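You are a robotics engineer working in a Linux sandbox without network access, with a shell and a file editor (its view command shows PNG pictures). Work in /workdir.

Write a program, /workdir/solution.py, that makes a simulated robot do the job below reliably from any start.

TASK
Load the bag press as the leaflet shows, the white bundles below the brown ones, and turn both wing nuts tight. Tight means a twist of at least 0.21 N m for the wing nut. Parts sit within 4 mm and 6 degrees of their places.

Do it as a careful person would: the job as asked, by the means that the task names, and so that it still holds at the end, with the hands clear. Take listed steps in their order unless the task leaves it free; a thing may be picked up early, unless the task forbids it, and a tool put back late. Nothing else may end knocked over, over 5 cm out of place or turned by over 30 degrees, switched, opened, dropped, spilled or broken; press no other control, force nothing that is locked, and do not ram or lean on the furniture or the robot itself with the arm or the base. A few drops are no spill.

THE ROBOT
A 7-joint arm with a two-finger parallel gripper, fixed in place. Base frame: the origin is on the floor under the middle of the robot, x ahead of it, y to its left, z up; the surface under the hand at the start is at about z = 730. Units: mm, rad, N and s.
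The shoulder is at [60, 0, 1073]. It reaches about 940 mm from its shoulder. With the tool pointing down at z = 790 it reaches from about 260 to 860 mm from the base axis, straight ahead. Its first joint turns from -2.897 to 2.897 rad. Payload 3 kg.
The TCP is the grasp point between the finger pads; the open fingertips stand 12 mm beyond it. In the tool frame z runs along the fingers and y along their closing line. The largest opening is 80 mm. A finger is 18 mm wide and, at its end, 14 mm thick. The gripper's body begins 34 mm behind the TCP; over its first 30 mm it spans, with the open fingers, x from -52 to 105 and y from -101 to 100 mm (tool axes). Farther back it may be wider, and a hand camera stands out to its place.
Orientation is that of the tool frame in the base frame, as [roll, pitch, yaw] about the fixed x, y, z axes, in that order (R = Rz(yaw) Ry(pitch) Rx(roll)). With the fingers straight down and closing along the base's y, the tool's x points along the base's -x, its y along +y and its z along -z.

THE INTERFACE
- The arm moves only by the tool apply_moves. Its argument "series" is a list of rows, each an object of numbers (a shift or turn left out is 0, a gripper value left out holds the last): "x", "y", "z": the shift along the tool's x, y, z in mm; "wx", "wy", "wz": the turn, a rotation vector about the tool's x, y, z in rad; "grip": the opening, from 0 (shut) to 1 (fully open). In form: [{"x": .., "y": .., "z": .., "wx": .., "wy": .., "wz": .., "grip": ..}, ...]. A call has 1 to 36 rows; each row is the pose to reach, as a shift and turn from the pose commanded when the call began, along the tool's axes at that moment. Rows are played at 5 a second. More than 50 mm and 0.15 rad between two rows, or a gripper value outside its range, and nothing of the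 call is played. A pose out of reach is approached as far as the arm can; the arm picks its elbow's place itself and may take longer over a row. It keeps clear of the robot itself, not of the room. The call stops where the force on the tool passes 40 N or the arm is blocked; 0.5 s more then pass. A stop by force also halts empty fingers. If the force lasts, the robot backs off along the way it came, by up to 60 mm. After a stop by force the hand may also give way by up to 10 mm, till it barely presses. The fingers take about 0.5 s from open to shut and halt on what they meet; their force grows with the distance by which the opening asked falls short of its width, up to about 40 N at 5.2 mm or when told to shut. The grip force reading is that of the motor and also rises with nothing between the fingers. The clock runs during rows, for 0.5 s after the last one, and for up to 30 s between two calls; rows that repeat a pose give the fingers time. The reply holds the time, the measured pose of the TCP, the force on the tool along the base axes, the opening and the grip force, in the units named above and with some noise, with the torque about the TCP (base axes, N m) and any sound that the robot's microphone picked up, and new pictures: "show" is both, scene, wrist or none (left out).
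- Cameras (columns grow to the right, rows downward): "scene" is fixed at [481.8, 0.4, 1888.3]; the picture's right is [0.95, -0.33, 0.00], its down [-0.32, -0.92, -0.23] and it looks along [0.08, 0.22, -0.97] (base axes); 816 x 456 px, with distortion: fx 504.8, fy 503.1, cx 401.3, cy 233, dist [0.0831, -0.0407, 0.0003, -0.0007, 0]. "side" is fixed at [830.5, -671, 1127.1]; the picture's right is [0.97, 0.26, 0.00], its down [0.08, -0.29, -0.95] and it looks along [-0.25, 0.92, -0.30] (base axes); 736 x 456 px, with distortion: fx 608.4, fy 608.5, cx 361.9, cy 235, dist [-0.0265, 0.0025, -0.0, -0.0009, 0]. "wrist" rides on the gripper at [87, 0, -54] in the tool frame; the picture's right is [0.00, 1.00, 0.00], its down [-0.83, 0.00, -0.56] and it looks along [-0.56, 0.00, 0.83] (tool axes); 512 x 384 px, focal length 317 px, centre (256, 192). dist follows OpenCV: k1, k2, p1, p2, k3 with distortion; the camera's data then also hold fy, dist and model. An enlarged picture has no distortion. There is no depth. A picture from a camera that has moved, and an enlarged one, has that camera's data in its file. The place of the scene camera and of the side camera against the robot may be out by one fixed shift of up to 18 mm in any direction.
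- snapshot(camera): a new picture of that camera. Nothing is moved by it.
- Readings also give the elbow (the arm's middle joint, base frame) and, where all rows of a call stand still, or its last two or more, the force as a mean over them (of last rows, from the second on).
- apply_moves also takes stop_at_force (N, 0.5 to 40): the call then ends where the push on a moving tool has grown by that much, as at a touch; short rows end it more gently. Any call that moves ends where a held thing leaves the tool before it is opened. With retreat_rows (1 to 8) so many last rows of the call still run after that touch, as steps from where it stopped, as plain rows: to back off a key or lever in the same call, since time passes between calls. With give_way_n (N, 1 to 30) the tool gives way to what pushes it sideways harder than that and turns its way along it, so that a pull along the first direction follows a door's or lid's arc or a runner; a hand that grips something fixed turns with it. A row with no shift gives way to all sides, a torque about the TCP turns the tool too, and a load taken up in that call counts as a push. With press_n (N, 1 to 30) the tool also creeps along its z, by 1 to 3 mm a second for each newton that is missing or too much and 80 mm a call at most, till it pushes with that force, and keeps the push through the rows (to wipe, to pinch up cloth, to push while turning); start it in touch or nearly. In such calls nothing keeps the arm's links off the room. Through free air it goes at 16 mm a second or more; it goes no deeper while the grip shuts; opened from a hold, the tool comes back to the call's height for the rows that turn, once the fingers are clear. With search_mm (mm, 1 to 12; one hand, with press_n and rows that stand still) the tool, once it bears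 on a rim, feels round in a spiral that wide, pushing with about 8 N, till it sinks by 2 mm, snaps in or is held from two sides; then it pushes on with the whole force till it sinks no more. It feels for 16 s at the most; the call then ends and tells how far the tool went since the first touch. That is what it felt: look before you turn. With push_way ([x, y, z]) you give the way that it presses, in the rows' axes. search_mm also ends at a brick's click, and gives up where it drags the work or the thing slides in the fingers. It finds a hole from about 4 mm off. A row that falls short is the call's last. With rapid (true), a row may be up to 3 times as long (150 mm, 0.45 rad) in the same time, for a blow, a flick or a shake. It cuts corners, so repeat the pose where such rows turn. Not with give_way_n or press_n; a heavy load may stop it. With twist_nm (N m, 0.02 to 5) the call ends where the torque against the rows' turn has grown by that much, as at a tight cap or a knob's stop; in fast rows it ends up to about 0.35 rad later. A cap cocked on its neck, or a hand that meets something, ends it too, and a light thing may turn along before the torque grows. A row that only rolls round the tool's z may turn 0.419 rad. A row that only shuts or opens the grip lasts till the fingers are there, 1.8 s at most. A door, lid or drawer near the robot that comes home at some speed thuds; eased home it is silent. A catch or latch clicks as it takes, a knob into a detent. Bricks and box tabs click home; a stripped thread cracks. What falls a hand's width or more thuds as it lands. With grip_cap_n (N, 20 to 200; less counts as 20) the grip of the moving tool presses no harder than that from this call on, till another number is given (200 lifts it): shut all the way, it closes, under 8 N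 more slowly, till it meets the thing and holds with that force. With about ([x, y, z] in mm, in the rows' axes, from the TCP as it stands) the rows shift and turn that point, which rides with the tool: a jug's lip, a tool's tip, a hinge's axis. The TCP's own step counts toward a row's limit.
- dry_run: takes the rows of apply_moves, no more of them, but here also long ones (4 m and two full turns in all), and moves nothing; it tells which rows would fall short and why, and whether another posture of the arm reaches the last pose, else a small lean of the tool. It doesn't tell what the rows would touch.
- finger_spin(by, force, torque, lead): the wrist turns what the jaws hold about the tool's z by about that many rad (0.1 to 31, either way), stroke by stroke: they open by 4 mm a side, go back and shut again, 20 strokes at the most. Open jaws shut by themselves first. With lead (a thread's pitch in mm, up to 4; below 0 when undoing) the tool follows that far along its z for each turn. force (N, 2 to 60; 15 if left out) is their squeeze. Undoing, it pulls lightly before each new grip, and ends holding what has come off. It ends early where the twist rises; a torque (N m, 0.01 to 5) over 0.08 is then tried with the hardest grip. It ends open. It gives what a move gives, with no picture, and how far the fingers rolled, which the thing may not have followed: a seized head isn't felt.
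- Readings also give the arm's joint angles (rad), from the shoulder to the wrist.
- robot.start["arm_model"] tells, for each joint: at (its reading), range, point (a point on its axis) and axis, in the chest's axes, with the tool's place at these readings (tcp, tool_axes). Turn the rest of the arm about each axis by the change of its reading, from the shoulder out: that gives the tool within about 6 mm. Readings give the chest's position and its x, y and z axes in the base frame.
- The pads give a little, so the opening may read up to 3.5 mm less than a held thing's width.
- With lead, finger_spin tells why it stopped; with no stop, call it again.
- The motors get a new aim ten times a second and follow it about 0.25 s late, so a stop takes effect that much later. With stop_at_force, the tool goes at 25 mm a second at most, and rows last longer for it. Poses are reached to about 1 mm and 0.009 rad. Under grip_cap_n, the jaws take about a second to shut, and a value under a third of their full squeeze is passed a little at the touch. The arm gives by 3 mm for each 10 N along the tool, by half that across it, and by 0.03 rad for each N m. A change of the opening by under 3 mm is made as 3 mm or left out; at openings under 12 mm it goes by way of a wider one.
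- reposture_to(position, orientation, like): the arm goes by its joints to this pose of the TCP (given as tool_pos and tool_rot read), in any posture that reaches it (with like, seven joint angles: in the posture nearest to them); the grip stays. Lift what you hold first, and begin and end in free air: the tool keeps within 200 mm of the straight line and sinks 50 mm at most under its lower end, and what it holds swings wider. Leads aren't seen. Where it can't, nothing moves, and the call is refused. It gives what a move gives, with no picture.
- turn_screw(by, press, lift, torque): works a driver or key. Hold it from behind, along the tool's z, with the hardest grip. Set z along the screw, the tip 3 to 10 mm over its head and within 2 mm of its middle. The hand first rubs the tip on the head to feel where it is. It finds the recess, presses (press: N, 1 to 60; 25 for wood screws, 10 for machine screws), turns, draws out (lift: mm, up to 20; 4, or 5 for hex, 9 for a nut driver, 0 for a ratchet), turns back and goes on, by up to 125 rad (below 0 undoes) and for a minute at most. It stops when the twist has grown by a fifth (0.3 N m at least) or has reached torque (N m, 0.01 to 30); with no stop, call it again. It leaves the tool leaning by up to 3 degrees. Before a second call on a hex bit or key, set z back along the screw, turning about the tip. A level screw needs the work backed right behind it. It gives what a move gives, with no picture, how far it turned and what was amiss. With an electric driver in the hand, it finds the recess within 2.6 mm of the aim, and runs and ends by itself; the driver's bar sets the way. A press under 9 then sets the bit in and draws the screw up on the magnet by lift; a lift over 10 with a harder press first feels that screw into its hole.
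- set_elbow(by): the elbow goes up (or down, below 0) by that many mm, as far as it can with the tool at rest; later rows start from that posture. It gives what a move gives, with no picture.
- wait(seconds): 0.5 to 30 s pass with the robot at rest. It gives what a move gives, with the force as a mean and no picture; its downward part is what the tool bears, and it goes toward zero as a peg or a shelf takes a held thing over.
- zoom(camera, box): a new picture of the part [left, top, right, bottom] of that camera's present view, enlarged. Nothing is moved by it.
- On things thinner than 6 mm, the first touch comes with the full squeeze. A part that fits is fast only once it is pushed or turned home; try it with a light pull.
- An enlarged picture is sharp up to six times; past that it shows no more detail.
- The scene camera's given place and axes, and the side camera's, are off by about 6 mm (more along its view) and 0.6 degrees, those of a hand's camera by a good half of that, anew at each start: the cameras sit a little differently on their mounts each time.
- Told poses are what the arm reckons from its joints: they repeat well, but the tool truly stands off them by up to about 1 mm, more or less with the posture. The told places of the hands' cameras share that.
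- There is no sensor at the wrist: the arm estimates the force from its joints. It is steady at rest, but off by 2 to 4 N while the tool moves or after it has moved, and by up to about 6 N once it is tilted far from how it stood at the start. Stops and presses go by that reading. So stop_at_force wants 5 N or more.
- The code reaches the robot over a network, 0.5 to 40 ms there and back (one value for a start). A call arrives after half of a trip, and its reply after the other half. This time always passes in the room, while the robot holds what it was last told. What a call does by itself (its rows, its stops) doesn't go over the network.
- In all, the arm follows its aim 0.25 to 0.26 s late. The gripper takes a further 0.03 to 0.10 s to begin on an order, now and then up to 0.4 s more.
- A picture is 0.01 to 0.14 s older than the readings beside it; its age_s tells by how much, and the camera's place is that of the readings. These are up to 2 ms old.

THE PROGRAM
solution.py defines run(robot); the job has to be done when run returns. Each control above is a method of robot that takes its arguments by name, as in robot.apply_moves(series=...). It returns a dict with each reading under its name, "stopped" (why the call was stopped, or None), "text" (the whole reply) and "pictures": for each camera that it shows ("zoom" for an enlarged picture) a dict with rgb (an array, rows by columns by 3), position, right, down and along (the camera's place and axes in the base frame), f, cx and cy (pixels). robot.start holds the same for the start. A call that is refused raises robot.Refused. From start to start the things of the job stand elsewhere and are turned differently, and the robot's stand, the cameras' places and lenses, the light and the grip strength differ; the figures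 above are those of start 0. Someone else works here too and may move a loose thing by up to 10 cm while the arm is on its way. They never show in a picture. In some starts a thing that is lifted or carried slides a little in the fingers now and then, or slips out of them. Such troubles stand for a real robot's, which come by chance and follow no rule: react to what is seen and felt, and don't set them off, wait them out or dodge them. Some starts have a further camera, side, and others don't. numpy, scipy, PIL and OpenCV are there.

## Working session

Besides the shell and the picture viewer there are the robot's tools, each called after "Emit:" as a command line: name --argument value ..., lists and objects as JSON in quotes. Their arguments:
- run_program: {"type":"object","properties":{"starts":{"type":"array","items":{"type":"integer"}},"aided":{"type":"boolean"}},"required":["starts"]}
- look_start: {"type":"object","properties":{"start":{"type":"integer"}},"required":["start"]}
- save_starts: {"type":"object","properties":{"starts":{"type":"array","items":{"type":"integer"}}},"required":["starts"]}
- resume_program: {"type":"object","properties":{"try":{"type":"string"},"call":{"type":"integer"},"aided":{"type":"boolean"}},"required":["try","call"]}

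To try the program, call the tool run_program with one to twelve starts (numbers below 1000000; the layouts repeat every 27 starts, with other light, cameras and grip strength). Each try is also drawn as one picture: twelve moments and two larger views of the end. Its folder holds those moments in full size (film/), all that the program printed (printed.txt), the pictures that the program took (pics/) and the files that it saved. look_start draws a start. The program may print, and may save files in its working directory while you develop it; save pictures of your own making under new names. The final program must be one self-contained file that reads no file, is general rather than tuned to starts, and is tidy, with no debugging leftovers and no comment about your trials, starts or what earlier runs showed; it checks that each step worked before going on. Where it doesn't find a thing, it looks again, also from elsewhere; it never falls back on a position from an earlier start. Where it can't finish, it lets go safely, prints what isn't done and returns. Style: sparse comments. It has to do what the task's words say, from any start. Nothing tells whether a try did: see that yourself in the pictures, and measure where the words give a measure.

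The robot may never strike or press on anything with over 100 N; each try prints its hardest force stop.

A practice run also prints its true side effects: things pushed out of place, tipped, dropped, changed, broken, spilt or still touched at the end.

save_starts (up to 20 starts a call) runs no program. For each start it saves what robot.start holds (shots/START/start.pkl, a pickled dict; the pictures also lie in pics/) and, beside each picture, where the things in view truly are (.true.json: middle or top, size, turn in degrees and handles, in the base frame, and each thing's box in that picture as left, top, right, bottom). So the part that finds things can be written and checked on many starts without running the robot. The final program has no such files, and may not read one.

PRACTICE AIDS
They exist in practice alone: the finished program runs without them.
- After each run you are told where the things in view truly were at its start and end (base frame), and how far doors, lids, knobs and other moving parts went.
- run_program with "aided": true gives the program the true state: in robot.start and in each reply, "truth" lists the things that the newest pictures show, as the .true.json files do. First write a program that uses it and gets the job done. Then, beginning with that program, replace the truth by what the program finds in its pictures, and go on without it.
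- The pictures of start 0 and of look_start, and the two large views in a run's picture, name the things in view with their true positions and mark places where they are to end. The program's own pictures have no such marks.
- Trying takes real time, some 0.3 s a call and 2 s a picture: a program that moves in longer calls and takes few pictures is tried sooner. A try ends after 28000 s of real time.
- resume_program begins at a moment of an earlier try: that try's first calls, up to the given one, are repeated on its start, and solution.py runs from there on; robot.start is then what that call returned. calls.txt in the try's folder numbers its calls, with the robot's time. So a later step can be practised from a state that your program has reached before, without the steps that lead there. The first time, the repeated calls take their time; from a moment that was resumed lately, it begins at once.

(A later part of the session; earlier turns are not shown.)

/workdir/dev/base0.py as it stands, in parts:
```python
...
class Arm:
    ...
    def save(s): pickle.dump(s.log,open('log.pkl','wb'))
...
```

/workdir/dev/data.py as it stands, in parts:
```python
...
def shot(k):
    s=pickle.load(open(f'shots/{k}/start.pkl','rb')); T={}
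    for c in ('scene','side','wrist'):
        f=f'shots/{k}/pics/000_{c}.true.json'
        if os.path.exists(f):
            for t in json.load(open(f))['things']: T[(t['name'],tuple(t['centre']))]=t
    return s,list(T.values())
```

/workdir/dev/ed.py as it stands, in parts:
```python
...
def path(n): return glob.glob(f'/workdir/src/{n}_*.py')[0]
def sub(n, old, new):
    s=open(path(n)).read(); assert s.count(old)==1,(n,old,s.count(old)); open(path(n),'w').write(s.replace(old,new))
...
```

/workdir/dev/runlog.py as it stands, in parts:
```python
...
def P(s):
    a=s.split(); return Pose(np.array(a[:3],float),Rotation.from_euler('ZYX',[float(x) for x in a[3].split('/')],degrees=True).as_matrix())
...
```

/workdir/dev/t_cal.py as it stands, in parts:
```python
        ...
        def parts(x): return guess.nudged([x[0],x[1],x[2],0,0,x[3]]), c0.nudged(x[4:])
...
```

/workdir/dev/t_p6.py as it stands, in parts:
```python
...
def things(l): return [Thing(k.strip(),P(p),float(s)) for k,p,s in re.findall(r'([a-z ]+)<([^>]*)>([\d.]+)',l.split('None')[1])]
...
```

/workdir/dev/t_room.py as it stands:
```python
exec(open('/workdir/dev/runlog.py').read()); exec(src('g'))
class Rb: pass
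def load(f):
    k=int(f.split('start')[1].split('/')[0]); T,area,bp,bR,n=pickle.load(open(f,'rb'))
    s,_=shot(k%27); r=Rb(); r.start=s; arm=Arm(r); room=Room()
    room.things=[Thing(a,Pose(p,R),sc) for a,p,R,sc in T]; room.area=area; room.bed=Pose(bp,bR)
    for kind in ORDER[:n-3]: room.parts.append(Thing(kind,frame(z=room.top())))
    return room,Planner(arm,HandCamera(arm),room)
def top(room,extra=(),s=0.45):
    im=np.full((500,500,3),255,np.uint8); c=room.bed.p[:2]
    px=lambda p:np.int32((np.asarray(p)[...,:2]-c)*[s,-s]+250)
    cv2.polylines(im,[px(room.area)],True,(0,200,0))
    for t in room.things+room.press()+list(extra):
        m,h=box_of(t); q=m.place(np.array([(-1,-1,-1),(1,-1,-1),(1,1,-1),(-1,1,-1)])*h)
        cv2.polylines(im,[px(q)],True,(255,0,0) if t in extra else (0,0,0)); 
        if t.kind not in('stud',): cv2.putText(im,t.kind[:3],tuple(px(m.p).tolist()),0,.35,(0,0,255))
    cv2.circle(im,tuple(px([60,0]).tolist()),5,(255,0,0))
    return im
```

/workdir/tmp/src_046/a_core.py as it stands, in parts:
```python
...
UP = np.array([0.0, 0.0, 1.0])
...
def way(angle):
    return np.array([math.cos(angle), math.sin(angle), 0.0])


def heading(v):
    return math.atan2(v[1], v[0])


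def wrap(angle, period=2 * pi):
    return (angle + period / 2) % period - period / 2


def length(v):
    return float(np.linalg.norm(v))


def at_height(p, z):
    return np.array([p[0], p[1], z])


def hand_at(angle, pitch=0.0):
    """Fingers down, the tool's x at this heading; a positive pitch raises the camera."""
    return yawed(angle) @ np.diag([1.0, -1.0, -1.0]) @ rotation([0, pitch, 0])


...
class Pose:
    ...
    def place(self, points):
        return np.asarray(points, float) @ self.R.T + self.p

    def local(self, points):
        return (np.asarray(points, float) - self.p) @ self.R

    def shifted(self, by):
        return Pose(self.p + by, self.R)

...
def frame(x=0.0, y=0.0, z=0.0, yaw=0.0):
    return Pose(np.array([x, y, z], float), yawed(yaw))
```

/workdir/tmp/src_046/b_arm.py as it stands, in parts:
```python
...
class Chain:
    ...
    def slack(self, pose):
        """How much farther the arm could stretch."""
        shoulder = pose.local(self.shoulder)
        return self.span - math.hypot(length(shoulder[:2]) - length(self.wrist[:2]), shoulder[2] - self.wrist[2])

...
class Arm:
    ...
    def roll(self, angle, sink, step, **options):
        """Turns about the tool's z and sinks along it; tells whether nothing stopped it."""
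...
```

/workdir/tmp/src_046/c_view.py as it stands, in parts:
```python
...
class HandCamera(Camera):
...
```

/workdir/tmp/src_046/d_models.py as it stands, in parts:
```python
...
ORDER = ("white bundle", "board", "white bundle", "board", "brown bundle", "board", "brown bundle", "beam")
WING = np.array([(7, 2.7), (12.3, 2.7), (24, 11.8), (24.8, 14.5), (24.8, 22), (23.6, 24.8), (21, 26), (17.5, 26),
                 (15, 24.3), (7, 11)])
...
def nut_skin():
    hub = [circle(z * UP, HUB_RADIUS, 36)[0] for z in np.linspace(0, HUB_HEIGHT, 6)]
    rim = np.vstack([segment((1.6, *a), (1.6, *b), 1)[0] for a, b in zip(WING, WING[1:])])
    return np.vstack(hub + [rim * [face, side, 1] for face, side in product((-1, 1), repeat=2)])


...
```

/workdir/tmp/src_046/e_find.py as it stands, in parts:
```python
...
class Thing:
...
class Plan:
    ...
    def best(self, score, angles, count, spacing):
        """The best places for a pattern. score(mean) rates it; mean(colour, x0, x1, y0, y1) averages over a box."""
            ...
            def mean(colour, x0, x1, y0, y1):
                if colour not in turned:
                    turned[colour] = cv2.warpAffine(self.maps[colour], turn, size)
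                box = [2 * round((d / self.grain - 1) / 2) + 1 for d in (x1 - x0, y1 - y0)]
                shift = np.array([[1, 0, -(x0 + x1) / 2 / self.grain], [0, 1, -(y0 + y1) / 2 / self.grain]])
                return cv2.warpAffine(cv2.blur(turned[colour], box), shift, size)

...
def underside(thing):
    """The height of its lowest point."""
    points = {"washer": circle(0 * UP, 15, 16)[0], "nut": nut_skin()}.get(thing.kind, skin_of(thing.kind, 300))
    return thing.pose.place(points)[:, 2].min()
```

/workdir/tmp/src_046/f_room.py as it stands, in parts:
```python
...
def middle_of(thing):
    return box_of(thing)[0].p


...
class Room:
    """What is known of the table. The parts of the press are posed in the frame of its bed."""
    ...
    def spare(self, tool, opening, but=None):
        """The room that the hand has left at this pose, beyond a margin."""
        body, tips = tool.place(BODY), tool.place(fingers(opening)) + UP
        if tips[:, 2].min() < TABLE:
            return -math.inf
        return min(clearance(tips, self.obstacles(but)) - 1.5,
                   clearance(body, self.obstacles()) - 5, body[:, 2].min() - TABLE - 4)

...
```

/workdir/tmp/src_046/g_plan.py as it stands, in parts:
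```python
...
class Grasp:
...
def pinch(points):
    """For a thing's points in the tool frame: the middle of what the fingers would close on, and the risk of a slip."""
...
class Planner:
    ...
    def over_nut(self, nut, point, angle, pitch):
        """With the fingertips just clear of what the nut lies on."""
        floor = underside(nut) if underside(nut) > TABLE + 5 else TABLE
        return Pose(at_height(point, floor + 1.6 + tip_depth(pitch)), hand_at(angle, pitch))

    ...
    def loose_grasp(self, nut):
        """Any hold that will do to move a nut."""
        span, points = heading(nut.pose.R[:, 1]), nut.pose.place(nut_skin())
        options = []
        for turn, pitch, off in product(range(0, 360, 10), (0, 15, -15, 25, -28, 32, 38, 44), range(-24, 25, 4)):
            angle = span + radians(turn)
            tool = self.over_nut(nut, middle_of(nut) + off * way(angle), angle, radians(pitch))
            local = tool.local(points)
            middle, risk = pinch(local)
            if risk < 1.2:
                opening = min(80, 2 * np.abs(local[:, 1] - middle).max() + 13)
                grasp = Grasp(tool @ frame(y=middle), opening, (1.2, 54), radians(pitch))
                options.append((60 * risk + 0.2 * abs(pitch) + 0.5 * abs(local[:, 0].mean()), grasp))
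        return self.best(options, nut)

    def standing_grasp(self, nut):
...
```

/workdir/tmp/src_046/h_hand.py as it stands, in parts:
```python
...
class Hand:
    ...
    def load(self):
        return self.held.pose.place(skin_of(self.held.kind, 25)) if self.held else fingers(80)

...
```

```bash
cd /workdir; nproc; cat > dev/pinchsim.py <<'E'
# my own rough model of two pads closing on a wing nut, to rank nut grips
exec(open('/workdir/dev/t_room.py').read())
import mujoco
def model(mu=1.0,cut=1.5,mu_t=0.5):
    hub=' '.join('%g %g %g'%(9.2e-3*math.cos(a),9.2e-3*math.sin(a),z) for a in np.radians(np.arange(15,360,30)) for z in (0,12.3e-3))
    w=lambda s:' '.join('%g %g %g'%(f*1.6e-3,s*a*1e-3,b*1e-3) for a,b in WING for f in(-1,1))
    pts=[(x*9,y,z) for x in(-1,1) for y in(cut,14) for z in(-11,12)]+[(x*(9-cut),0,z) for x in(-1,1) for z in(-11,12-cut)]
    f=lambda s:' '.join('%g %g %g'%(x*1e-3,s*y*1e-3,z*1e-3) for x,y,z in pts)
    fin=lambda n,s:f'<body name="{n}" gravcomp="1"><joint name="{n}" type="slide" axis="0 {s} 0" damping="20" armature=".1" range="0 .04"/><geom type="mesh" mesh="{n}" friction="{mu} .002 .0001" condim="4" priority="1" contype="2" conaffinity="0" mass=".05" solref=".006 1"/></body>'
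    return mujoco.MjModel.from_xml_string(f'''<mujoco><option timestep=".002" cone="elliptic" impratio="10" integrator="implicitfast"/>
<asset><mesh name="hub" vertex="{hub}"/><mesh name="w1" vertex="{w(1)}"/><mesh name="w2" vertex="{w(-1)}"/><mesh name="a" vertex="{f(1)}"/><mesh name="b" vertex="{f(-1)}"/></asset>
<worldbody><geom type="plane" size="1 1 .1" pos="0 0 .73" friction="{mu_t}" solref=".005 1"/>
<body name="nut"><freejoint/><geom type="mesh" mesh="hub" mass=".017" conaffinity="3" friction="{mu_t}" solref=".005 1"/><geom type="mesh" mesh="w1" mass=".006" conaffinity="3" friction="{mu_t}" solref=".005 1"/><geom type="mesh" mesh="w2" mass=".006" conaffinity="3" friction="{mu_t}" solref=".005 1"/></body>
<body name="lift" gravcomp="1"><joint name="z" type="slide" axis="0 0 1" damping="150"/><inertial pos="0 0 0" mass="2" diaginertia=".01 .01 .01"/><body name="hand">{fin('a',1)}{fin('b',-1)}</body></body></worldbody>
<equality><joint joint1="a" joint2="b" solref=".004 1"/></equality>
<actuator><position joint="z" kp="3300"/><position joint="a" kp="15000" forcerange="-40 40"/><position joint="b" kp="15000" forcerange="-40 40"/></actuator></mujoco>''')
def quat(R): return np.roll(Rotation.from_matrix(R).as_quat(),1)
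def trial(m,nut,tool,op):
    d=mujoco.MjData(m); b=m.body('hand'); o=at_height(nut.p,0)
    b.pos[:]=(tool.p-o)/1e3; b.quat[:]=quat(tool.R); m.body_sameframe[:]=0; m.body_simple[2:]=0
    d.qpos[:3]=(nut.p-o+(730-underside(Thing('nut',nut)))*UP)/1e3; d.qpos[3:7]=quat(nut.R); d.qpos[8:10]=op/2e3
    for i in range(750):
        t=i*.002; d.ctrl[1:]=max(-.003,op/2e3-.08*t); d.ctrl[0]=np.clip(t-.8,0,.5)*.14
        mujoco.mj_step(m,d)
        if i==399: w=2e3*d.qpos[8]
    return d.qpos[2]>.77 and 2e3*d.qpos[8]>1.2, w, length(d.qpos[:2])*1e3
E
cat > tmp/t4.py <<'E'
exec(open('/workdir/dev/pinchsim.py').read())
cases=[]
for d in sorted(glob.glob('runs/0[34]*')):
    if not os.path.exists(d+'/log.txt'): continue
    L=[l.strip() for l in open(d+'/log.txt')]
    for i,l in enumerate(L):
        m=re.match(r'> take nut<([^>h]*)>\S* G<(\S+) (\S+) (\S+) h(\S+)/(\S+)>(\d+)',l)
        if not m: continue
        a=m.group(1)
        if a.split()[3].count('/')==0: continue
        nut=P(a); g=[float(x) for x in m.groups()[1:]]
        tool=Pose(np.array(g[:3]),hand_at(radians(g[3]),radians(g[4])))
        ask=abs(math.degrees(wrap(heading(nut.R[:,1])-tool.yaw-pi/2,pi)))
        res=[x for x in L[i+1:i+8] if x.startswith('= grip 0')]
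        if res and ask>12 and nut.p[2]<746: cases.append((d[5:],nut,tool,g[5],float(res[0].split()[4]),ask,g[4]))
rng=np.random.default_rng(0)
ms=[model(mu,cut) for mu,cut in((1,.5),(1,2),(.5,.5),(.5,2),(.3,1.5))]
import time; t=time.time()
for n,nut,tool,op,real,ask,pitch in cases:
    out=[]
    for m in ms:
        r=[trial(m,nut,tool.shifted(rng.normal(0,.6,3)),op) for _ in range(4)]
        out.append('%d/%4.1f'%(sum(x[0] for x in r),np.median([x[1] for x in r])))
    print('%-14s a%2d p%3d real %4.1f |'%(n,ask,pitch,real),' '.join(out))
print(time.time()-t)
E
python3 tmp/t4.py
```

```text
2
031_start25    a89 p-15 real 15.0 | 4/10.9 4/10.7 4/ 3.2 4/ 7.3 2/ 6.8
031_start26    a70 p 32 real 15.5 | 4/15.3 4/11.6 3/12.0 1/10.8 3/11.9
033_start27    a89 p 32 real 11.6 | 4/10.8 4/ 9.7 0/-2.8 4/-1.3 0/-2.3
033_start31    a89 p-15 real 15.1 | 4/11.0 4/10.8 4/ 5.1 4/ 6.7 3/ 6.4
033_start32    a89 p  0 real 13.9 | 4/10.9 4/10.8 4/ 2.3 4/ 6.5 3/ 6.0
033_start38    a80 p 38 real 11.8 | 4/10.4 4/10.7 1/-2.9 3/-1.7 1/-2.7
033_start44    a89 p 15 real 15.2 | 4/11.0 4/10.8 4/ 3.3 4/ 6.8 4/ 6.4
033_start44    a19 p  0 real  4.0 | 4/38.6 4/38.6 4/23.8 4/12.4 4/ 6.2
033_start45    a70 p 38 real 11.7 | 4/10.6 4/10.7 1/-3.0 3/ 4.7 1/-2.8
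035_start28    a80 p  0 real 14.2 | 4/10.8 4/10.0 4/ 3.2 4/ 6.3 4/ 5.9
035_start30    a30 p 32 real 39.7 | 4/37.6 4/37.5 4/36.6 4/36.8 1/36.6
035_start30    a40 p 38 real 15.2 | 3/13.0 4/12.6 4/13.4 4/12.2 2/12.3
035_start33    a89 p-15 real 14.4 | 4/10.9 4/10.8 4/ 5.3 4/ 7.2 0/ 7.0
035_start41    a89 p 15 real 14.6 | 4/10.9 4/10.8 4/ 5.5 4/ 6.9 4/ 6.9
035_start42    a49 p  0 real  0.0 | 0/27.7 0/27.9 0/-4.0 0/-4.0 0/-4.0
035_start42    a79 p  0 real 14.3 | 4/10.5 4/10.4 4/ 2.6 4/ 6.5 3/ 6.0
035_start46    a20 p  0 real 48.9 | 4/39.9 4/39.1 4/38.3 4/38.3 4/38.2
035_start51    a89 p-15 real 15.0 | 4/11.0 4/10.6 4/ 7.3 4/ 7.3 4/ 6.3
035_start51    a69 p-15 real 15.0 | 4/10.8 4/10.8 4/ 5.1 4/ 7.1 3/ 6.3
036_start30    a30 p 32 real  0.0 | 4/39.1 4/38.1 4/36.5 4/36.7 1/37.7
036_start30    a89 p  0 real 13.9 | 4/10.6 4/ 8.6 4/ 2.7 4/ 6.5 4/ 6.1
036_start30    a39 p 38 real 15.5 | 4/13.2 3/12.5 4/12.9 3/12.2 4/12.4
036_start30    a79 p  0 real 13.9 | 4/10.8 4/10.0 4/ 2.9 4/ 6.6 4/ 6.1
036_start53    a69 p 32 real 15.4 | 4/21.0 4/12.4 4/13.1 4/12.1 4/11.7
036_start54    a89 p 32 real 11.6 | 4/10.8 4/10.4 1/-2.8 4/-1.6 0/-2.4
036_start54    a19 p 32 real 37.7 | 4/38.1 4/16.9 0/24.1 0/ 3.4 0/-4.0
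036_start54    a89 p  0 real 13.9 | 4/10.5 4/10.8 4/ 2.5 4/ 6.6 4/ 5.9
036_start57    a30 p 32 real 41.6 | 4/39.0 4/38.0 4/36.5 4/36.7 2/37.2
036_start57    a40 p 38 real 15.4 | 4/13.4 4/12.4 4/13.2 4/12.2 3/12.4
036_start58    a89 p-15 real 14.9 | 4/11.0 4/10.8 4/ 3.0 4/ 7.1 3/ 6.4
036_start59    a89 p  0 real 13.9 | 4/10.9 4/10.7 4/ 2.3 4/ 6.9 4/ 6.0
041_start1002  a29 p 32 real  0.0 | 4/37.6 4/37.5 4/36.7 4/36.7 0/18.0
041_start1003  a89 p-15 real 15.0 | 4/10.7 4/10.7 4/ 7.4 4/ 6.6 3/ 6.5
041_start1004  a89 p  0 real 14.0 | 4/10.8 4/10.8 4/ 2.5 4/ 6.5 4/ 5.9
041_start1005  a89 p-15 real 15.4 | 4/10.9 4/10.7 4/ 3.4 4/ 6.9 3/ 6.6
041_start1010  a80 p 38 real 11.9 | 4/10.5 4/10.7 0/-2.8 4/-1.8 0/-2.7
045_start1013  a50 p  0 real 15.1 | 4/12.7 4/12.5 4/12.7 4/11.8 4/12.7
045_start1014  a59 p  0 real 17.6 | 4/16.3 4/16.3 4/16.3 4/14.4 4/16.3
045_start1017  a40 p 32 real 38.9 | 0/-4.0 0/-4.0 0/ 7.7 0/-4.0 0/-4.0
046_start1022  a49 p  0 real 15.5 | 4/12.4 4/11.9 4/12.5 4/12.5 4/12.7
046_start1023  a49 p  0 real 15.4 | 4/12.6 4/11.1 4/12.6 4/11.0 4/11.4
046_start1023  a19 p-15 real 48.9 | 2/42.8 1/-4.0 1/43.1 0/19.8 0/42.8
046_start1024  a50 p 15 real 15.4 | 4/12.6 4/10.1 4/12.7 4/11.1 4/11.0
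046_start1025  a59 p 32 real  0.0 | 0/-4.0 0/-4.0 0/-4.0 0/-4.0 0/-4.0
046_start1025  a70 p 38 real  0.0 | 4/12.7 4/12.7 4/12.3 0/12.4 0/-4.0
046_start1025  a29 p-28 real  0.0 | 0/-4.0 0/-4.0 0/-4.0 0/-4.0 0/-4.0
046_start1026  a50 p 25 real 15.7 | 4/12.6 4/12.6 4/12.7 4/12.6 4/12.6
046_start1029  a49 p 25 real 15.3 | 4/12.7 4/12.6 4/12.6 4/12.5 4/12.6
046_start1029  a19 p 32 real 48.9 | 4/46.2 4/40.7 1/46.1 0/36.2 0/20.9
046_start1029  a40 p  0 real 15.0 | 0/ 9.8 2/ 9.0 0/ 9.8 0/ 8.6 0/-4.0
046_start1030  a50 p-15 real 15.8 | 4/21.5 4/12.7 1/ 6.9 0/-4.0 2/ 1.2
046_start1031  a89 p  0 real 14.3 | 4/10.6 4/10.3 4/ 2.6 4/ 6.6 4/ 6.3
24.751745462417603
```

```bash
cd /workdir; cat > tmp/t5.py <<'E'
exec(open('/workdir/dev/t_room.py').read())
s,_=shot(26); r=Rb(); r.start=s; arm=Arm(r); room=Room()
room.bed=frame(455.4,449.5,730,radians(-39.7)); room.things=[Thing('leaflet',frame(676.3,527.6,730,radians(-52.7))),Thing('rest',frame(319.9,677.3,730,radians(123.7)))]
for kind in ORDER: room.parts.append(Thing(kind,frame(z=room.top())))
plan=Planner(arm,HandCamera(arm),room)
nut=Thing('nut',P('481.8 773.3 739.1 -133.9/88.7/-106.8')); room.things.append(nut)
span,points=heading(nut.pose.R[:,1]),nut.pose.place(nut_skin())
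print('span',math.degrees(span))
for turn,pitch in product(range(0,360,10),(25,-28,32,38,44)):
    out=[]
    for off in range(-24,25,4):
        angle=span+radians(turn); tool=plan.over_nut(nut,middle_of(nut)+off*way(angle),angle,radians(pitch))
        l=tool.local(points); mid,risk=pinch(l)
        if risk>5: continue
        op=min(80,2*np.abs(l[:,1]-mid).max()+13); g=Grasp(tool@frame(y=mid),op,(1,54),radians(pitch))
        if plan.best([(0,g)],nut): out.append('(%d x%d z%d r%.1f s%d c%d)'%(off,l[:,0].mean(),l[:,2].mean(),risk,arm.chain.slack(g.tool),room.spare(g.tool,op,nut)))
    if out: print(round(math.degrees(wrap(angle))),'ask',abs(wrap(turn-90,180)),pitch,*out)
E
python3 tmp/t5.py
```

```text
span 62.904081505900095
-147 ask 60.0 -28 (20 x-13 z15 r0.4 s1 c0) (24 x-16 z17 r0.2 s5 c0)
-137 ask 70.0 -28 (16 x-10 z13 r0.4 s2 c0) (20 x-13 z15 r0.2 s5 c0) (24 x-17 z17 r0.1 s9 c0)
23 ask 50.0 32 (-24 x15 z18 r0.7 s3 c13)
23 ask 50.0 38 (-24 x13 z19 r0.7 s9 c7) (-20 x10 z17 r0.6 s6 c7) (-16 x6 z15 r1.6 s1 c7)
23 ask 50.0 44 (-24 x11 z21 r1.0 s14 c0) (-20 x8 z18 r0.7 s10 c0) (-16 x5 z15 r1.1 s6 c0) (-12 x2 z12 r0.2 s2 c0)
33 ask 60.0 32 (-24 x15 z18 r0.2 s10 c13) (-20 x12 z16 r0.4 s7 c13) (-16 x8 z14 r0.5 s3 c13)
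33 ask 60.0 38 (-16 x7 z15 r0.6 s10 c7) (-12 x3 z12 r0.8 s5 c7) (-8 x0 z10 r0.4 s2 c7)
43 ask 70.0 25 (-24 x18 z16 r0.1 s4 c4)
43 ask 70.0 32 (-24 x15 z18 r0.1 s15 c11) (-20 x12 z16 r0.2 s11 c8) (-16 x8 z14 r0.5 s7 c4) (-12 x5 z12 r0.6 s3 c1)
43 ask 70.0 38 (-4 x-2 z7 r1.9 s2 c1)
```

```bash
cd /workdir; sed -i 's|<mujoco><option|<mujoco><default><geom solimp=".99 .995 .001"/></default><option|; s|solref=".006 1"|solref=".004 1"|; s|<joint joint1="a" joint2="b" solref=".004 1"/>|<joint joint1="a" joint2="b" solref=".004 1" solimp=".99 .995 .001"/>|' dev/pinchsim.py; sed -i 's/((1,.5),(1,2),(.5,.5),(.5,2),(.3,1.5))/((1.2,1),(.8,.5),(.8,2),(.5,.5),(.5,2))/' tmp/t4.py; python3 tmp/t4.py | awk '!/a89|a79|a80/'
```

```text
031_start26    a70 p 32 real 15.5 | 4/30.3 4/26.9 4/28.2 2/19.9 2/15.2
033_start44    a19 p  0 real  4.0 | 4/45.4 4/47.8 4/43.6 3/28.6 4/14.5
033_start45    a70 p 38 real 11.7 | 4/15.2 4/15.1 4/14.8 4/15.1 4/14.6
035_start30    a30 p 32 real 39.7 | 4/43.9 4/44.2 4/43.5 4/42.0 4/42.3
035_start30    a40 p 38 real 15.2 | 3/16.0 4/16.7 4/15.6 4/16.6 4/15.5
035_start42    a49 p  0 real  0.0 | 4/35.0 4/28.9 1/21.6 0/-4.0 0/-4.0
035_start46    a20 p  0 real 48.9 | 4/47.1 4/47.0 4/46.5 3/41.1 2/40.4
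035_start51    a69 p-15 real 15.0 | 4/14.2 4/14.7 4/13.3 4/14.4 4/12.9
036_start30    a30 p 32 real  0.0 | 4/44.0 4/44.5 4/43.8 4/42.3 4/42.1
036_start30    a39 p 38 real 15.5 | 4/16.3 4/16.6 4/15.5 4/16.3 4/15.5
036_start53    a69 p 32 real 15.4 | 4/30.8 4/26.1 4/27.5 3/24.7 1/10.5
036_start54    a19 p 32 real 37.7 | 4/46.1 4/46.5 3/44.9 3/41.4 2/ 5.9
036_start57    a30 p 32 real 41.6 | 4/44.3 4/44.2 4/43.9 4/41.5 4/42.0
036_start57    a40 p 38 real 15.4 | 4/16.2 4/16.7 4/15.5 4/16.7 4/15.5
041_start1002  a29 p 32 real  0.0 | 4/43.7 4/44.1 4/43.5 4/42.3 4/42.3
045_start1013  a50 p  0 real 15.1 | 4/15.1 4/15.1 4/15.1 4/15.1 4/15.1
045_start1014  a59 p  0 real 17.6 | 4/17.7 4/17.7 4/17.7 4/17.7 4/17.7
045_start1017  a40 p 32 real 38.9 | 3/40.1 4/40.4 0/-4.0 3/40.4 0/-4.0
046_start1022  a49 p  0 real 15.5 | 4/15.1 4/15.1 4/15.1 4/15.1 4/15.1
046_start1023  a49 p  0 real 15.4 | 4/15.1 4/15.1 4/15.1 4/15.1 4/15.1
046_start1023  a19 p-15 real 48.9 | 4/48.7 4/48.6 4/48.7 4/48.7 4/48.8
046_start1024  a50 p 15 real 15.4 | 4/15.1 4/15.1 4/14.5 4/15.0 4/14.2
046_start1025  a59 p 32 real  0.0 | 2/12.6 3/29.7 0/12.2 0/-4.0 0/-4.0
046_start1025  a70 p 38 real  0.0 | 4/16.6 4/15.8 4/16.5 4/15.1 4/15.3
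046_start1025  a29 p-28 real  0.0 | 0/-4.0 0/-4.0 0/-4.0 0/-4.0 0/-4.0
046_start1026  a50 p 25 real 15.7 | 4/15.1 4/15.1 4/15.1 4/15.1 4/15.1
046_start1029  a49 p 25 real 15.3 | 4/15.1 4/15.1 4/15.1 4/15.1 4/15.1
046_start1029  a19 p 32 real 48.9 | 4/49.1 4/48.7 4/48.8 4/48.9 4/48.8
046_start1029  a40 p  0 real 15.0 | 4/14.2 4/14.1 4/14.1 4/14.1 3/13.8
046_start1030  a50 p-15 real 15.8 | 4/39.2 4/39.2 3/39.2 4/39.2 4/39.2
16.29597568511963
```

```bash
cd /workdir; cat > tmp/t6.py <<'E'
exec(open('/workdir/dev/pinchsim.py').read())
part=int(sys.argv[1]); rng=np.random.default_rng(part)
ms=[model(mu,cut) for mu,cut in((.5,2),(.4,2.5),(.8,2.5),(.5,3))]
def nut_at(tilt):
    R=Rotation.from_euler('ZY',[0,tilt],degrees=True).as_matrix(); n=Thing('nut',Pose(np.array([0,0,730.])-13*R[:,2],R))
    n.pose=n.pose.shifted((730-underside(n))*UP); return n
out=[]
for k,(tilt,turn,pitch,off) in enumerate(product((90,116),range(0,181,10),(0,15,25,32,38,44),range(-24,25,4))):
    if k%2!=part: continue
    nut=nut_at(tilt); angle=radians(turn)
    tool=Planner.over_nut(None,nut,middle_of(nut)+off*way(angle),angle,radians(pitch))
    l=tool.local(nut.pose.place(nut_skin())); mid,risk=pinch(l)
    if risk>4: continue
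    op=min(80,2*np.abs(l[:,1]-mid).max()+13); tool=tool@frame(y=mid)
    r=[trial(m,nut.pose,tool.shifted(rng.normal(0,[1,1,.5])),op) for m in ms]
    out.append((tilt,turn,pitch,off,np.mean([x[0] for x in r]),np.median([x[1] for x in r])))
np.save('tmp/pinch%d.npy'%part,out)
E
(OMP_NUM_THREADS=1 python3 tmp/t6.py 0 & OMP_NUM_THREADS=1 python3 tmp/t6.py 1; wait); python3 - <<'E'
import numpy as np
D=np.vstack([np.load('/workdir/tmp/pinch%d.npy'%i) for i in (0,1)]); T={tuple(int(x) for x in d[:4]):d[4] for d in D}
for tilt in (90,116):
    print('tilt',tilt,' pitch 0 / 15 / 25 / 32 / 38 / 44; offsets -24..24')
    for turn in range(0,181,10):
        print('%3d'%turn,'  '.join(''.join((' ' if (tilt,turn,p,o) not in T else '.123#'[int(4*T[tilt,turn,p,o])]) for o in range(-24,25,4)) + '|' for p in (0,15,25,32,38,44)))
E
```

```text
tilt 90  pitch 0 / 15 / 25 / 32 / 38 / 44; offsets -24..24
  0  ...13####2. |   ...3#####1  |   ..22####3.  |   .1.1#####.  |   ....####2.  |   ...1####..  |
 10  ...12###21  |   ...1####3.. |   ..212###1 . |   .1.22###.   |   1...3###.   |   ...133#2.   |
 20  ..11#3### 3.|   .111###3##2.|   .112#33# #1 |   ...1#3## #1 |   ..11#2## 31 |   ...3#### 2. |
 30  ..13#### ##1|  ...33#33# #3.|  ...23######2.|  ...2##1# ##2.|  ...2#3## #3..|   ..33#3###1..|
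 40  ..1#3## ###1|  ...32### ##32|  ...3#######3.|  ...#####3#32.|  ...########..|  ...##3####21.|
 50 ..1.3#######3|  .112########1|  ..12###3####.|  ..133######3.|  ...13###3##2.|  ...12######2.|
 60 ..123########|  .123########2|  .123########2|  ..13###3####1|  .112########.|  ..2####2####.|
 70 .11##########|  .223#########|  .12######2##3|  .133########3|  .11#####2###1|  ..1#########2|
 80 1313#########|  232##########|  212#########3|  1.2#########1|  .133#####3#3.|  .13#########.|
 90 233#######333|  3#3######33#2|  2.3######1#31|  .32#####31#21|  .#1######3#21|  .#3######1#1.|
100 3#########33.|  3########333.|  3.#######2#2.|  1########2#1.|  .########23..|  2########12..|
110 ##########22.|  #########221.|  3########33..|  3########22..|  ########321..|  #########.1..|
120 ########3#11.|  ##### ###21..|  ########32...|  #########1...|  ########2....|  ########31...|
130 3#######32...|  #### ###31...|  #### ##3.1.. |  3### ##31... |  3### ###12.. |  3#######11.. |
140 1### ####... |  #######3#... |  23# #####... |  .3# ##3#3... |  .3# 3#3#2... |  13# ####3... |
150 2## ####21.. |  3###3##3#... |  12 ######1.. |  .2 ####311.. |  .1  #3#31..  |  .1# #3##1... |
160 .# #3##31... |  3###3###1... |  1 #3###21..  |  . #####2.... |  .  ####2.... |  .1 ##3#1.... |
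170   .2###31... |  . 1####2.... |  ..2###311... |    .3###1.... |    .2##2..... |    .3##2..... |
180  .1####31... |   .#####31... |   .#####2.... |   .#####2.... |   .2####1..1. |   ..####..... |
tilt 116  pitch 0 / 15 / 25 / 32 / 38 / 44; offsets -24..24
  0  .1..#####1  |   ...3####..  |   ....2###1   |   ....####.   |   ....2##2    |   ....3##.    |
 10  .1112###... |   ..222##23   |   .11.232#    |   ....1232    |   .....#31.   |   ....1333.   |
 20  ..113##23 2 |   ..112#33 1. |   .2..2#112.  |   ...123232.  |   ...1132#1.  |   ...11#3#1   |
 30  ..1#3### #31|   ..1223333#. |  .....2#3##2. |  . ...3#3#3.. |  ....1#####.  |  .....##233.  |
 40  ..23####3##.|  ....13###1#..|  ...22####33..|  ....3####3.. |  ....2##3321. |  ...1######.. |
 50 ...22####321.|  ....3####31..|  ....####32#..|  ....3##2#.1..|  ...2###3311. |  ...2####31.. |
 60 ...22######2.|  ...1####332..|  ....####21...|  ...1###3#21..|  ...1###221...|  ...3#####....|
 70 ..222####33.1|  ...2#####13..|  ...1####2111.|  ...2####211..|  ...#####321..|  ...#####2....|
 80 .2233####3212|  ...######221.|  ...3####311..|  ...#####2.3..|  ...######....|  ..1#####31...|
 90 .22.#####211.|  ...3####32211|  ...3#####.21.|  ...#####3.1..|  ..1#####2....|  ..3######....|
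100 1131#####131.|  ..3#####322..|  ..2#####21...|  .12#####3....|  ..2######1...|  ..2#####21...|
110 ..33####331..|  .13#####3.2..|  ..1#####3....|  ..######2....|  ..######2....|  .1######3....|
120 211#####3111.|  .11#####3....|  ..2#####3....|  ..3#####1....|  ..####3#3... |  1.3#####1... |
130 1313####21...|  ..1#####3....|  ...#####3... |  ..2#####.... |  .13#####2... |  .13#3###2... |
140 1233####3... |  ...3 ###3... |  ...#####3... |  ..2#####1... |  ..######1... |  ..#####3.... |
150 .2# 3##2#1.. |   .1 ####3... |   ..3#####2.. |   ..#####2... |   .2####21... |   .3#3##2.... |
160  3 2333#21.. |      ###32..  |    .1###21..  |    .####21..  |    .3##11.... |    .###31.... |
170  ..3###31... |     .##33..1  |     .3312...  |      ##2....  |     13#2..... |    .1311..... |
180   .#####1... |     1###3...  |      3##..1.  |      13#....  |     .3#3..1.. |     1##2..1.. |
```

```bash
cd /workdir; cat > tmp/t7.py <<'E'
exec(open('/workdir/dev/t_room.py').read())
D=np.vstack([np.load('/workdir/tmp/pinch%d.npy'%i) for i in (0,1)])
def nut_at(tilt):
    R=Rotation.from_euler('ZY',[0,tilt],degrees=True).as_matrix(); n=Thing('nut',Pose(np.array([0,0,730.])-13*R[:,2],R))
    n.pose=n.pose.shifted((730-underside(n))*UP); return n
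F=[]
def feats(l,pitch):
    mid,risk=pinch(l)
    depth=np.minimum(9-np.abs(l[:,0]),12-l[:,2])
    return dict(risk=min(risk,1),share=(depth>0).mean(),share3=(depth>3).mean(),sq=math.sqrt((depth>3).mean()),x=abs(l[:,0].mean()),z=l[:,2].mean(),pitch=abs(pitch),
      dm=min(9-abs(l[:,0].mean()),12-l[:,2].mean()))
for tilt,turn,pitch,off,s,w in D:
    nut=nut_at(tilt); angle=radians(turn)
    tool=Planner.over_nut(None,nut,middle_of(nut)+off*way(angle),angle,radians(pitch))
    F.append(feats(tool.local(nut.pose.place(nut_skin())),pitch))
y=D[:,4]
from scipy.optimize import minimize
def fit(keys):
    X=np.array([[1]+[f[k] for k in keys] for f in F])
    nll=lambda b:np.mean(np.logaddexp(0,X@b)-y*(X@b))
    r=minimize(nll,np.zeros(X.shape[1])); p=1/(1+np.exp(-X@r.x)); o=np.argsort(-p)
    print(keys,np.round(r.x,2),'nll %.3f'%r.fun,'deciles',np.round([y[c].mean() for c in np.array_split(o,10)],2))
for keys in (['risk'],['share'],['share3'],['sq'],['x'],['dm'],['risk','x','pitch'],['risk','sq'],['risk','share'],['risk','dm'],['risk','x','z'],['risk','sq','pitch'],['risk','sq','x','z','pitch']): fit(keys)
E
python3 tmp/t7.py
```

```text
['risk'] [ 1.   -1.32] nll 0.663 deciles [0.86 0.6  0.64 0.63 0.49 0.45 0.52 0.53 0.42 0.38]
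['share'] [-1.15  4.7 ] nll 0.638 deciles [0.65 0.62 0.74 0.76 0.72 0.63 0.57 0.48 0.28 0.08]
['share3'] [-0.81  6.74] nll 0.641 deciles [0.58 0.72 0.72 0.75 0.69 0.65 0.57 0.47 0.28 0.09]
['sq'] [-1.9   5.76] nll 0.622 deciles [0.58 0.72 0.72 0.75 0.69 0.65 0.57 0.47 0.28 0.09]
['x'] [ 1.86 -0.15] nll 0.584 deciles [0.87 0.86 0.79 0.67 0.6  0.52 0.34 0.32 0.3  0.27]
['dm'] [0.85 0.19] nll 0.564 deciles [0.93 0.86 0.8  0.72 0.6  0.41 0.38 0.29 0.25 0.27]
['risk', 'x', 'pitch'] [ 3.42 -1.36 -0.16 -0.02] nll 0.550 deciles [0.86 0.8  0.8  0.73 0.66 0.52 0.46 0.36 0.28 0.06]
['risk', 'sq'] [-1.19 -0.9   5.31] nll 0.611 deciles [0.72 0.7  0.63 0.73 0.71 0.67 0.58 0.49 0.22 0.07]
['risk', 'share'] [-0.44 -0.96  4.25] nll 0.626 deciles [0.73 0.69 0.6  0.73 0.72 0.69 0.62 0.45 0.25 0.05]
['risk', 'dm'] [ 1.74 -1.44  0.19] nll 0.542 deciles [0.86 0.83 0.79 0.76 0.65 0.54 0.43 0.33 0.25 0.09]
['risk', 'x', 'z'] [ 3.49 -1.51 -0.18 -0.06] nll 0.546 deciles [0.86 0.83 0.79 0.76 0.64 0.6  0.41 0.33 0.22 0.1 ]
['risk', 'sq', 'pitch'] [-1.16 -0.9   5.3  -0.  ] nll 0.611 deciles [0.72 0.7  0.63 0.74 0.7  0.67 0.59 0.48 0.23 0.07]
['risk', 'sq', 'x', 'z', 'pitch'] [ 6.09 -1.58 -2.69 -0.24 -0.08 -0.03] nll 0.532 deciles [0.91 0.83 0.81 0.77 0.61 0.57 0.41 0.3  0.19 0.14]
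```

```bash
cd /workdir; cat > tmp/t8.py <<'E'
exec(open('/workdir/tmp/t7.py').read().split('from scipy.optimize')[0])
A={k:np.array([f[k] for f in F]) for k in F[0]}
ask=np.abs(D[:,1]-90); ask=np.minimum(ask,180-ask)
raw=np.array([0.]*len(D))
def policy(cost):
    res=[]
    for kind,(pitches,offmax,win) in dict(free=((0,15,25),99,60),side=((0,15),99,10),far=((25,32,38,44),0,20),far2=((32,38,44),-8,15),far3=((38,44),-12,10)).items():
        s=[]
        for tilt in(90,116):
          t=[]
          for c in range(0,181,5):
            m=(D[:,0]==tilt)&(np.abs(D[:,1]-c)<=win)&np.isin(D[:,2],pitches)&(D[:,3]<=offmax)
            if m.any():
                i=np.where(m)[0]; o=i[np.argsort(cost[i])[:2]]; t.append(y[o].mean())
          s.append(np.mean(t))
        res.append('%s %.2f/%.2f'%(kind,*s))
    return ' '.join(res)
r,x,dm,p=A['risk'],A['x'],A['dm'],A['pitch']
print('now     ',policy(60*r+.2*p+.5*x))
for a in (0,4,8,15,30):
    print('dm+%2d r '%a,policy(a*r-dm+.1*p))
for a in (4,8,15):
  for cap in (.3,.6):
    print('dm+%2d r cap%.1f'%(a,cap),policy(a*np.minimum(r,cap)-dm+.1*p))
E
python3 tmp/t8.py
```

```text
now      free 0.91/0.93 side 0.91/0.81 far 0.80/0.72 far2 0.59/0.43 far3 0.54/0.29
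dm+ 0 r  free 1.00/1.00 side 0.94/0.99 far 0.95/0.97 far2 0.86/0.73 far3 0.71/0.58
dm+ 4 r  free 0.91/0.99 side 0.95/0.99 far 0.92/0.88 far2 0.86/0.72 far3 0.74/0.61
dm+ 8 r  free 0.91/0.99 side 0.94/0.99 far 0.92/0.86 far2 0.82/0.72 far3 0.75/0.53
dm+15 r  free 0.91/0.99 side 0.95/0.97 far 0.90/0.91 far2 0.82/0.60 far3 0.75/0.40
dm+30 r  free 0.91/0.97 side 0.94/0.85 far 0.88/0.92 far2 0.72/0.47 far3 0.65/0.35
dm+ 4 r cap0.3 free 0.91/0.99 side 0.95/0.99 far 0.92/0.89 far2 0.83/0.69 far3 0.72/0.59
dm+ 4 r cap0.6 free 0.91/0.99 side 0.95/0.99 far 0.92/0.88 far2 0.86/0.72 far3 0.73/0.58
dm+ 8 r cap0.3 free 0.91/0.99 side 0.95/0.99 far 0.92/0.87 far2 0.82/0.68 far3 0.72/0.59
dm+ 8 r cap0.6 free 0.91/0.99 side 0.94/0.99 far 0.92/0.86 far2 0.83/0.74 far3 0.75/0.61
dm+15 r cap0.3 free 0.91/0.99 side 0.95/0.99 far 0.92/0.92 far2 0.81/0.68 far3 0.75/0.59
dm+15 r cap0.6 free 0.91/0.99 side 0.95/0.97 far 0.92/0.91 far2 0.82/0.66 far3 0.75/0.56
```

```bash
cd /workdir; cat dev/ed.py; cat > tmp/e1.py <<'E'
exec(open('/workdir/dev/ed.py').read())
sub('g','''            if risk < 1.2:
                opening = min(80, 2 * np.abs(local[:, 1] - middle).max() + 13)
                grasp = Grasp(tool @ frame(y=middle), opening, (1.2, 54), radians(pitch))
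                options.append((60 * risk + 0.2 * abs(pitch) + 0.5 * abs(local[:, 0].mean()), grasp))
        return self.best(options, nut)
''','''            if risk < math.inf:
                opening = min(80, 2 * np.abs(local[:, 1] - middle).max() + 13)
                grasp = Grasp(tool @ frame(y=middle), opening, (1.2, 54), radians(pitch))
                off_the_pads = max(abs(local[:, 0].mean()), local[:, 2].mean() - 3)
                options.append((20 * min(risk, 0.8) + 4 * off_the_pads + 0.2 * abs(pitch), grasp))
        return self.best(options, nut, enough=3)
''')
E
python3 tmp/e1.py; python3 dev/t_loose.py; cat >> tmp/t5.py <<'E'
g=plan.loose_grasp(nut); l=g.tool.local(points); print(math.degrees(g.tool.yaw),math.degrees(g.pitch),l.mean(0),pinch(l),arm.chain.slack(g.tool))
E
python3 tmp/t5.py | tail -1
```

```text
import glob
def path(n): return glob.glob(f'/workdir/src/{n}_*.py')[0]
def sub(n, old, new):
    s=open(path(n)).read(); assert s.count(old)==1,(n,old,s.count(old)); open(path(n),'w').write(s.replace(old,new))
def between(n, a, b, new):
    s=open(path(n)).read(); assert s.count(a)==1,(n,a,s.count(a)); i=s.index(a); j=s.index(b,i) if b else len(s); open(path(n),'w').write(s[:i]+new+s[j:])
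1001 a90 p 44 x 13 r0.0
7.517900228500366
free     0 a60 p  0 x  0 r0.0 | a 0 p  0 x  0 r0.0 | a80 p  0 x  0 r0.0 | a70 p  0 x  0 r0.0 | a80 p  0 x  0 r0.0 | a70 p  0 x  0 r0.0
free    88 a90 p  0 x  0 r0.0 | a90 p  0 x  0 r0.0 | a90 p  0 x  0 r0.0 | a90 p  0 x  0 r0.0 | a90 p  0 x  0 r0.0 | a90 p  0 x  0 r0.0
free   117 a 0 p  0 x  1 r0.0 | a 0 p  0 x -1 r0.0 | a 0 p  0 x  1 r0.0 | a 0 p  0 x -1 r0.0 | a 0 p  0 x  1 r0.0 | a 0 p  0 x  1 r0.0
end      0    --------    |    --------    | a60 p 44 x 13 r3.0 | a90 p 44 x 13 r0.0 |    --------    |    --------   
end     88    --------    | a30 p 44 x 11 r3.7 | a60 p 44 x  8 r0.6 | a90 p 44 x  9 r0.3 |    --------    |    --------   
end    117    --------    | a30 p 44 x 10 r2.7 | a60 p 44 x  8 r0.8 | a90 p 44 x  8 r0.7 |    --------    |    --------   
side     0 a90 p-28 x  2 r0.0 | a60 p-28 x  2 r1.3 | a30 p-28 x -4 r0.4 | a 0 p-28 x -4 r0.0 | a40 p-28 x -4 r0.4 | a90 p-28 x  2 r0.0
side    88 a90 p-28 x  3 r1.2 | a60 p-14 x -5 r0.3 | a30 p-14 x -8 r0.2 | a 0 p-28 x  1 r0.0 | a50 p-28 x  0 r0.2 | a90 p-28 x  3 r1.2
side   117 a90 p-28 x  3 r0.6 | a60 p-14 x -5 r0.3 | a30 p-28 x  1 r0.5 | a 0 p-28 x -1 r0.2 | a40 p-28 x  1 r0.6 | a90 p-14 x -5 r1.1
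far840   0 a 0 p 25 x -2 r0.0 | a70 p 25 x -2 r0.0 | a90 p 25 x -2 r0.0 | a80 p 25 x -2 r0.0 | a10 p 25 x -2 r0.1 | a 0 p 25 x -2 r0.0
far840  88 a 0 p-14 x  0 r0.0 | a20 p 25 x -1 r0.1 | a10 p 32 x -2 r0.0 | a50 p 32 x -2 r0.2 | a10 p 25 x -1 r0.0 | a 0 p 25 x -1 r0.0
far840 117 a 0 p-14 x  0 r0.0 | a70 p 25 x -3 r0.4 | a70 p 25 x -3 r0.4 | a80 p 25 x -3 r0.4 | a 0 p 32 x -2 r0.0 | a 0 p 25 x -1 r0.0
far870   0 a 0 p 38 x -3 r0.0 | a20 p 32 x  0 r0.3 | a70 p 38 x -3 r0.0 | a90 p 38 x -3 r0.0 | a20 p 38 x -3 r0.3 | a 0 p 38 x -3 r0.0
far870  88 a 0 p 32 x -2 r0.0 | a20 p 32 x -2 r0.1 | a50 p 32 x -1 r0.2 | a70 p 38 x -3 r1.1 | a50 p 38 x -3 r0.2 | a 0 p 38 x -2 r0.0
far870 117 a 0 p 32 x -2 r0.0 | a30 p 38 x -3 r0.5 | a70 p 32 x -4 r0.3 | a90 p 32 x -4 r0.5 | a20 p 38 x -3 r0.5 | a 0 p 38 x -3 r0.0
far890   0 a 0 p 44 x  1 r0.0 | a30 p 38 x  5 r0.3 | a80 p 44 x  4 r0.1 | a80 p 44 x  1 r0.0 | a40 p 44 x  1 r0.5 | a 0 p 44 x  1 r0.0
far890  88 a 0 p 44 x  0 r0.0 | a30 p 44 x  0 r0.4 | a60 p 44 x  0 r0.3 | a90 p 38 x  4 r0.4 | a40 p 38 x  9 r0.0 | a 0 p 44 x  2 r0.0
far890 117 a 0 p 44 x -1 r0.4 | a30 p 44 x  0 r0.5 | a60 p 44 x  0 r1.1 | a70 p 44 x  0 r0.4 | a50 p 44 x  1 r0.5 | a 0 p 44 x  1 r0.0
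42.904081505900095 38.0 [-2.06 -2.36  8.  ] (np.float64(1.865174681370263e-14), np.float64(1.8938364007395174)) 2.3010959765675807
```

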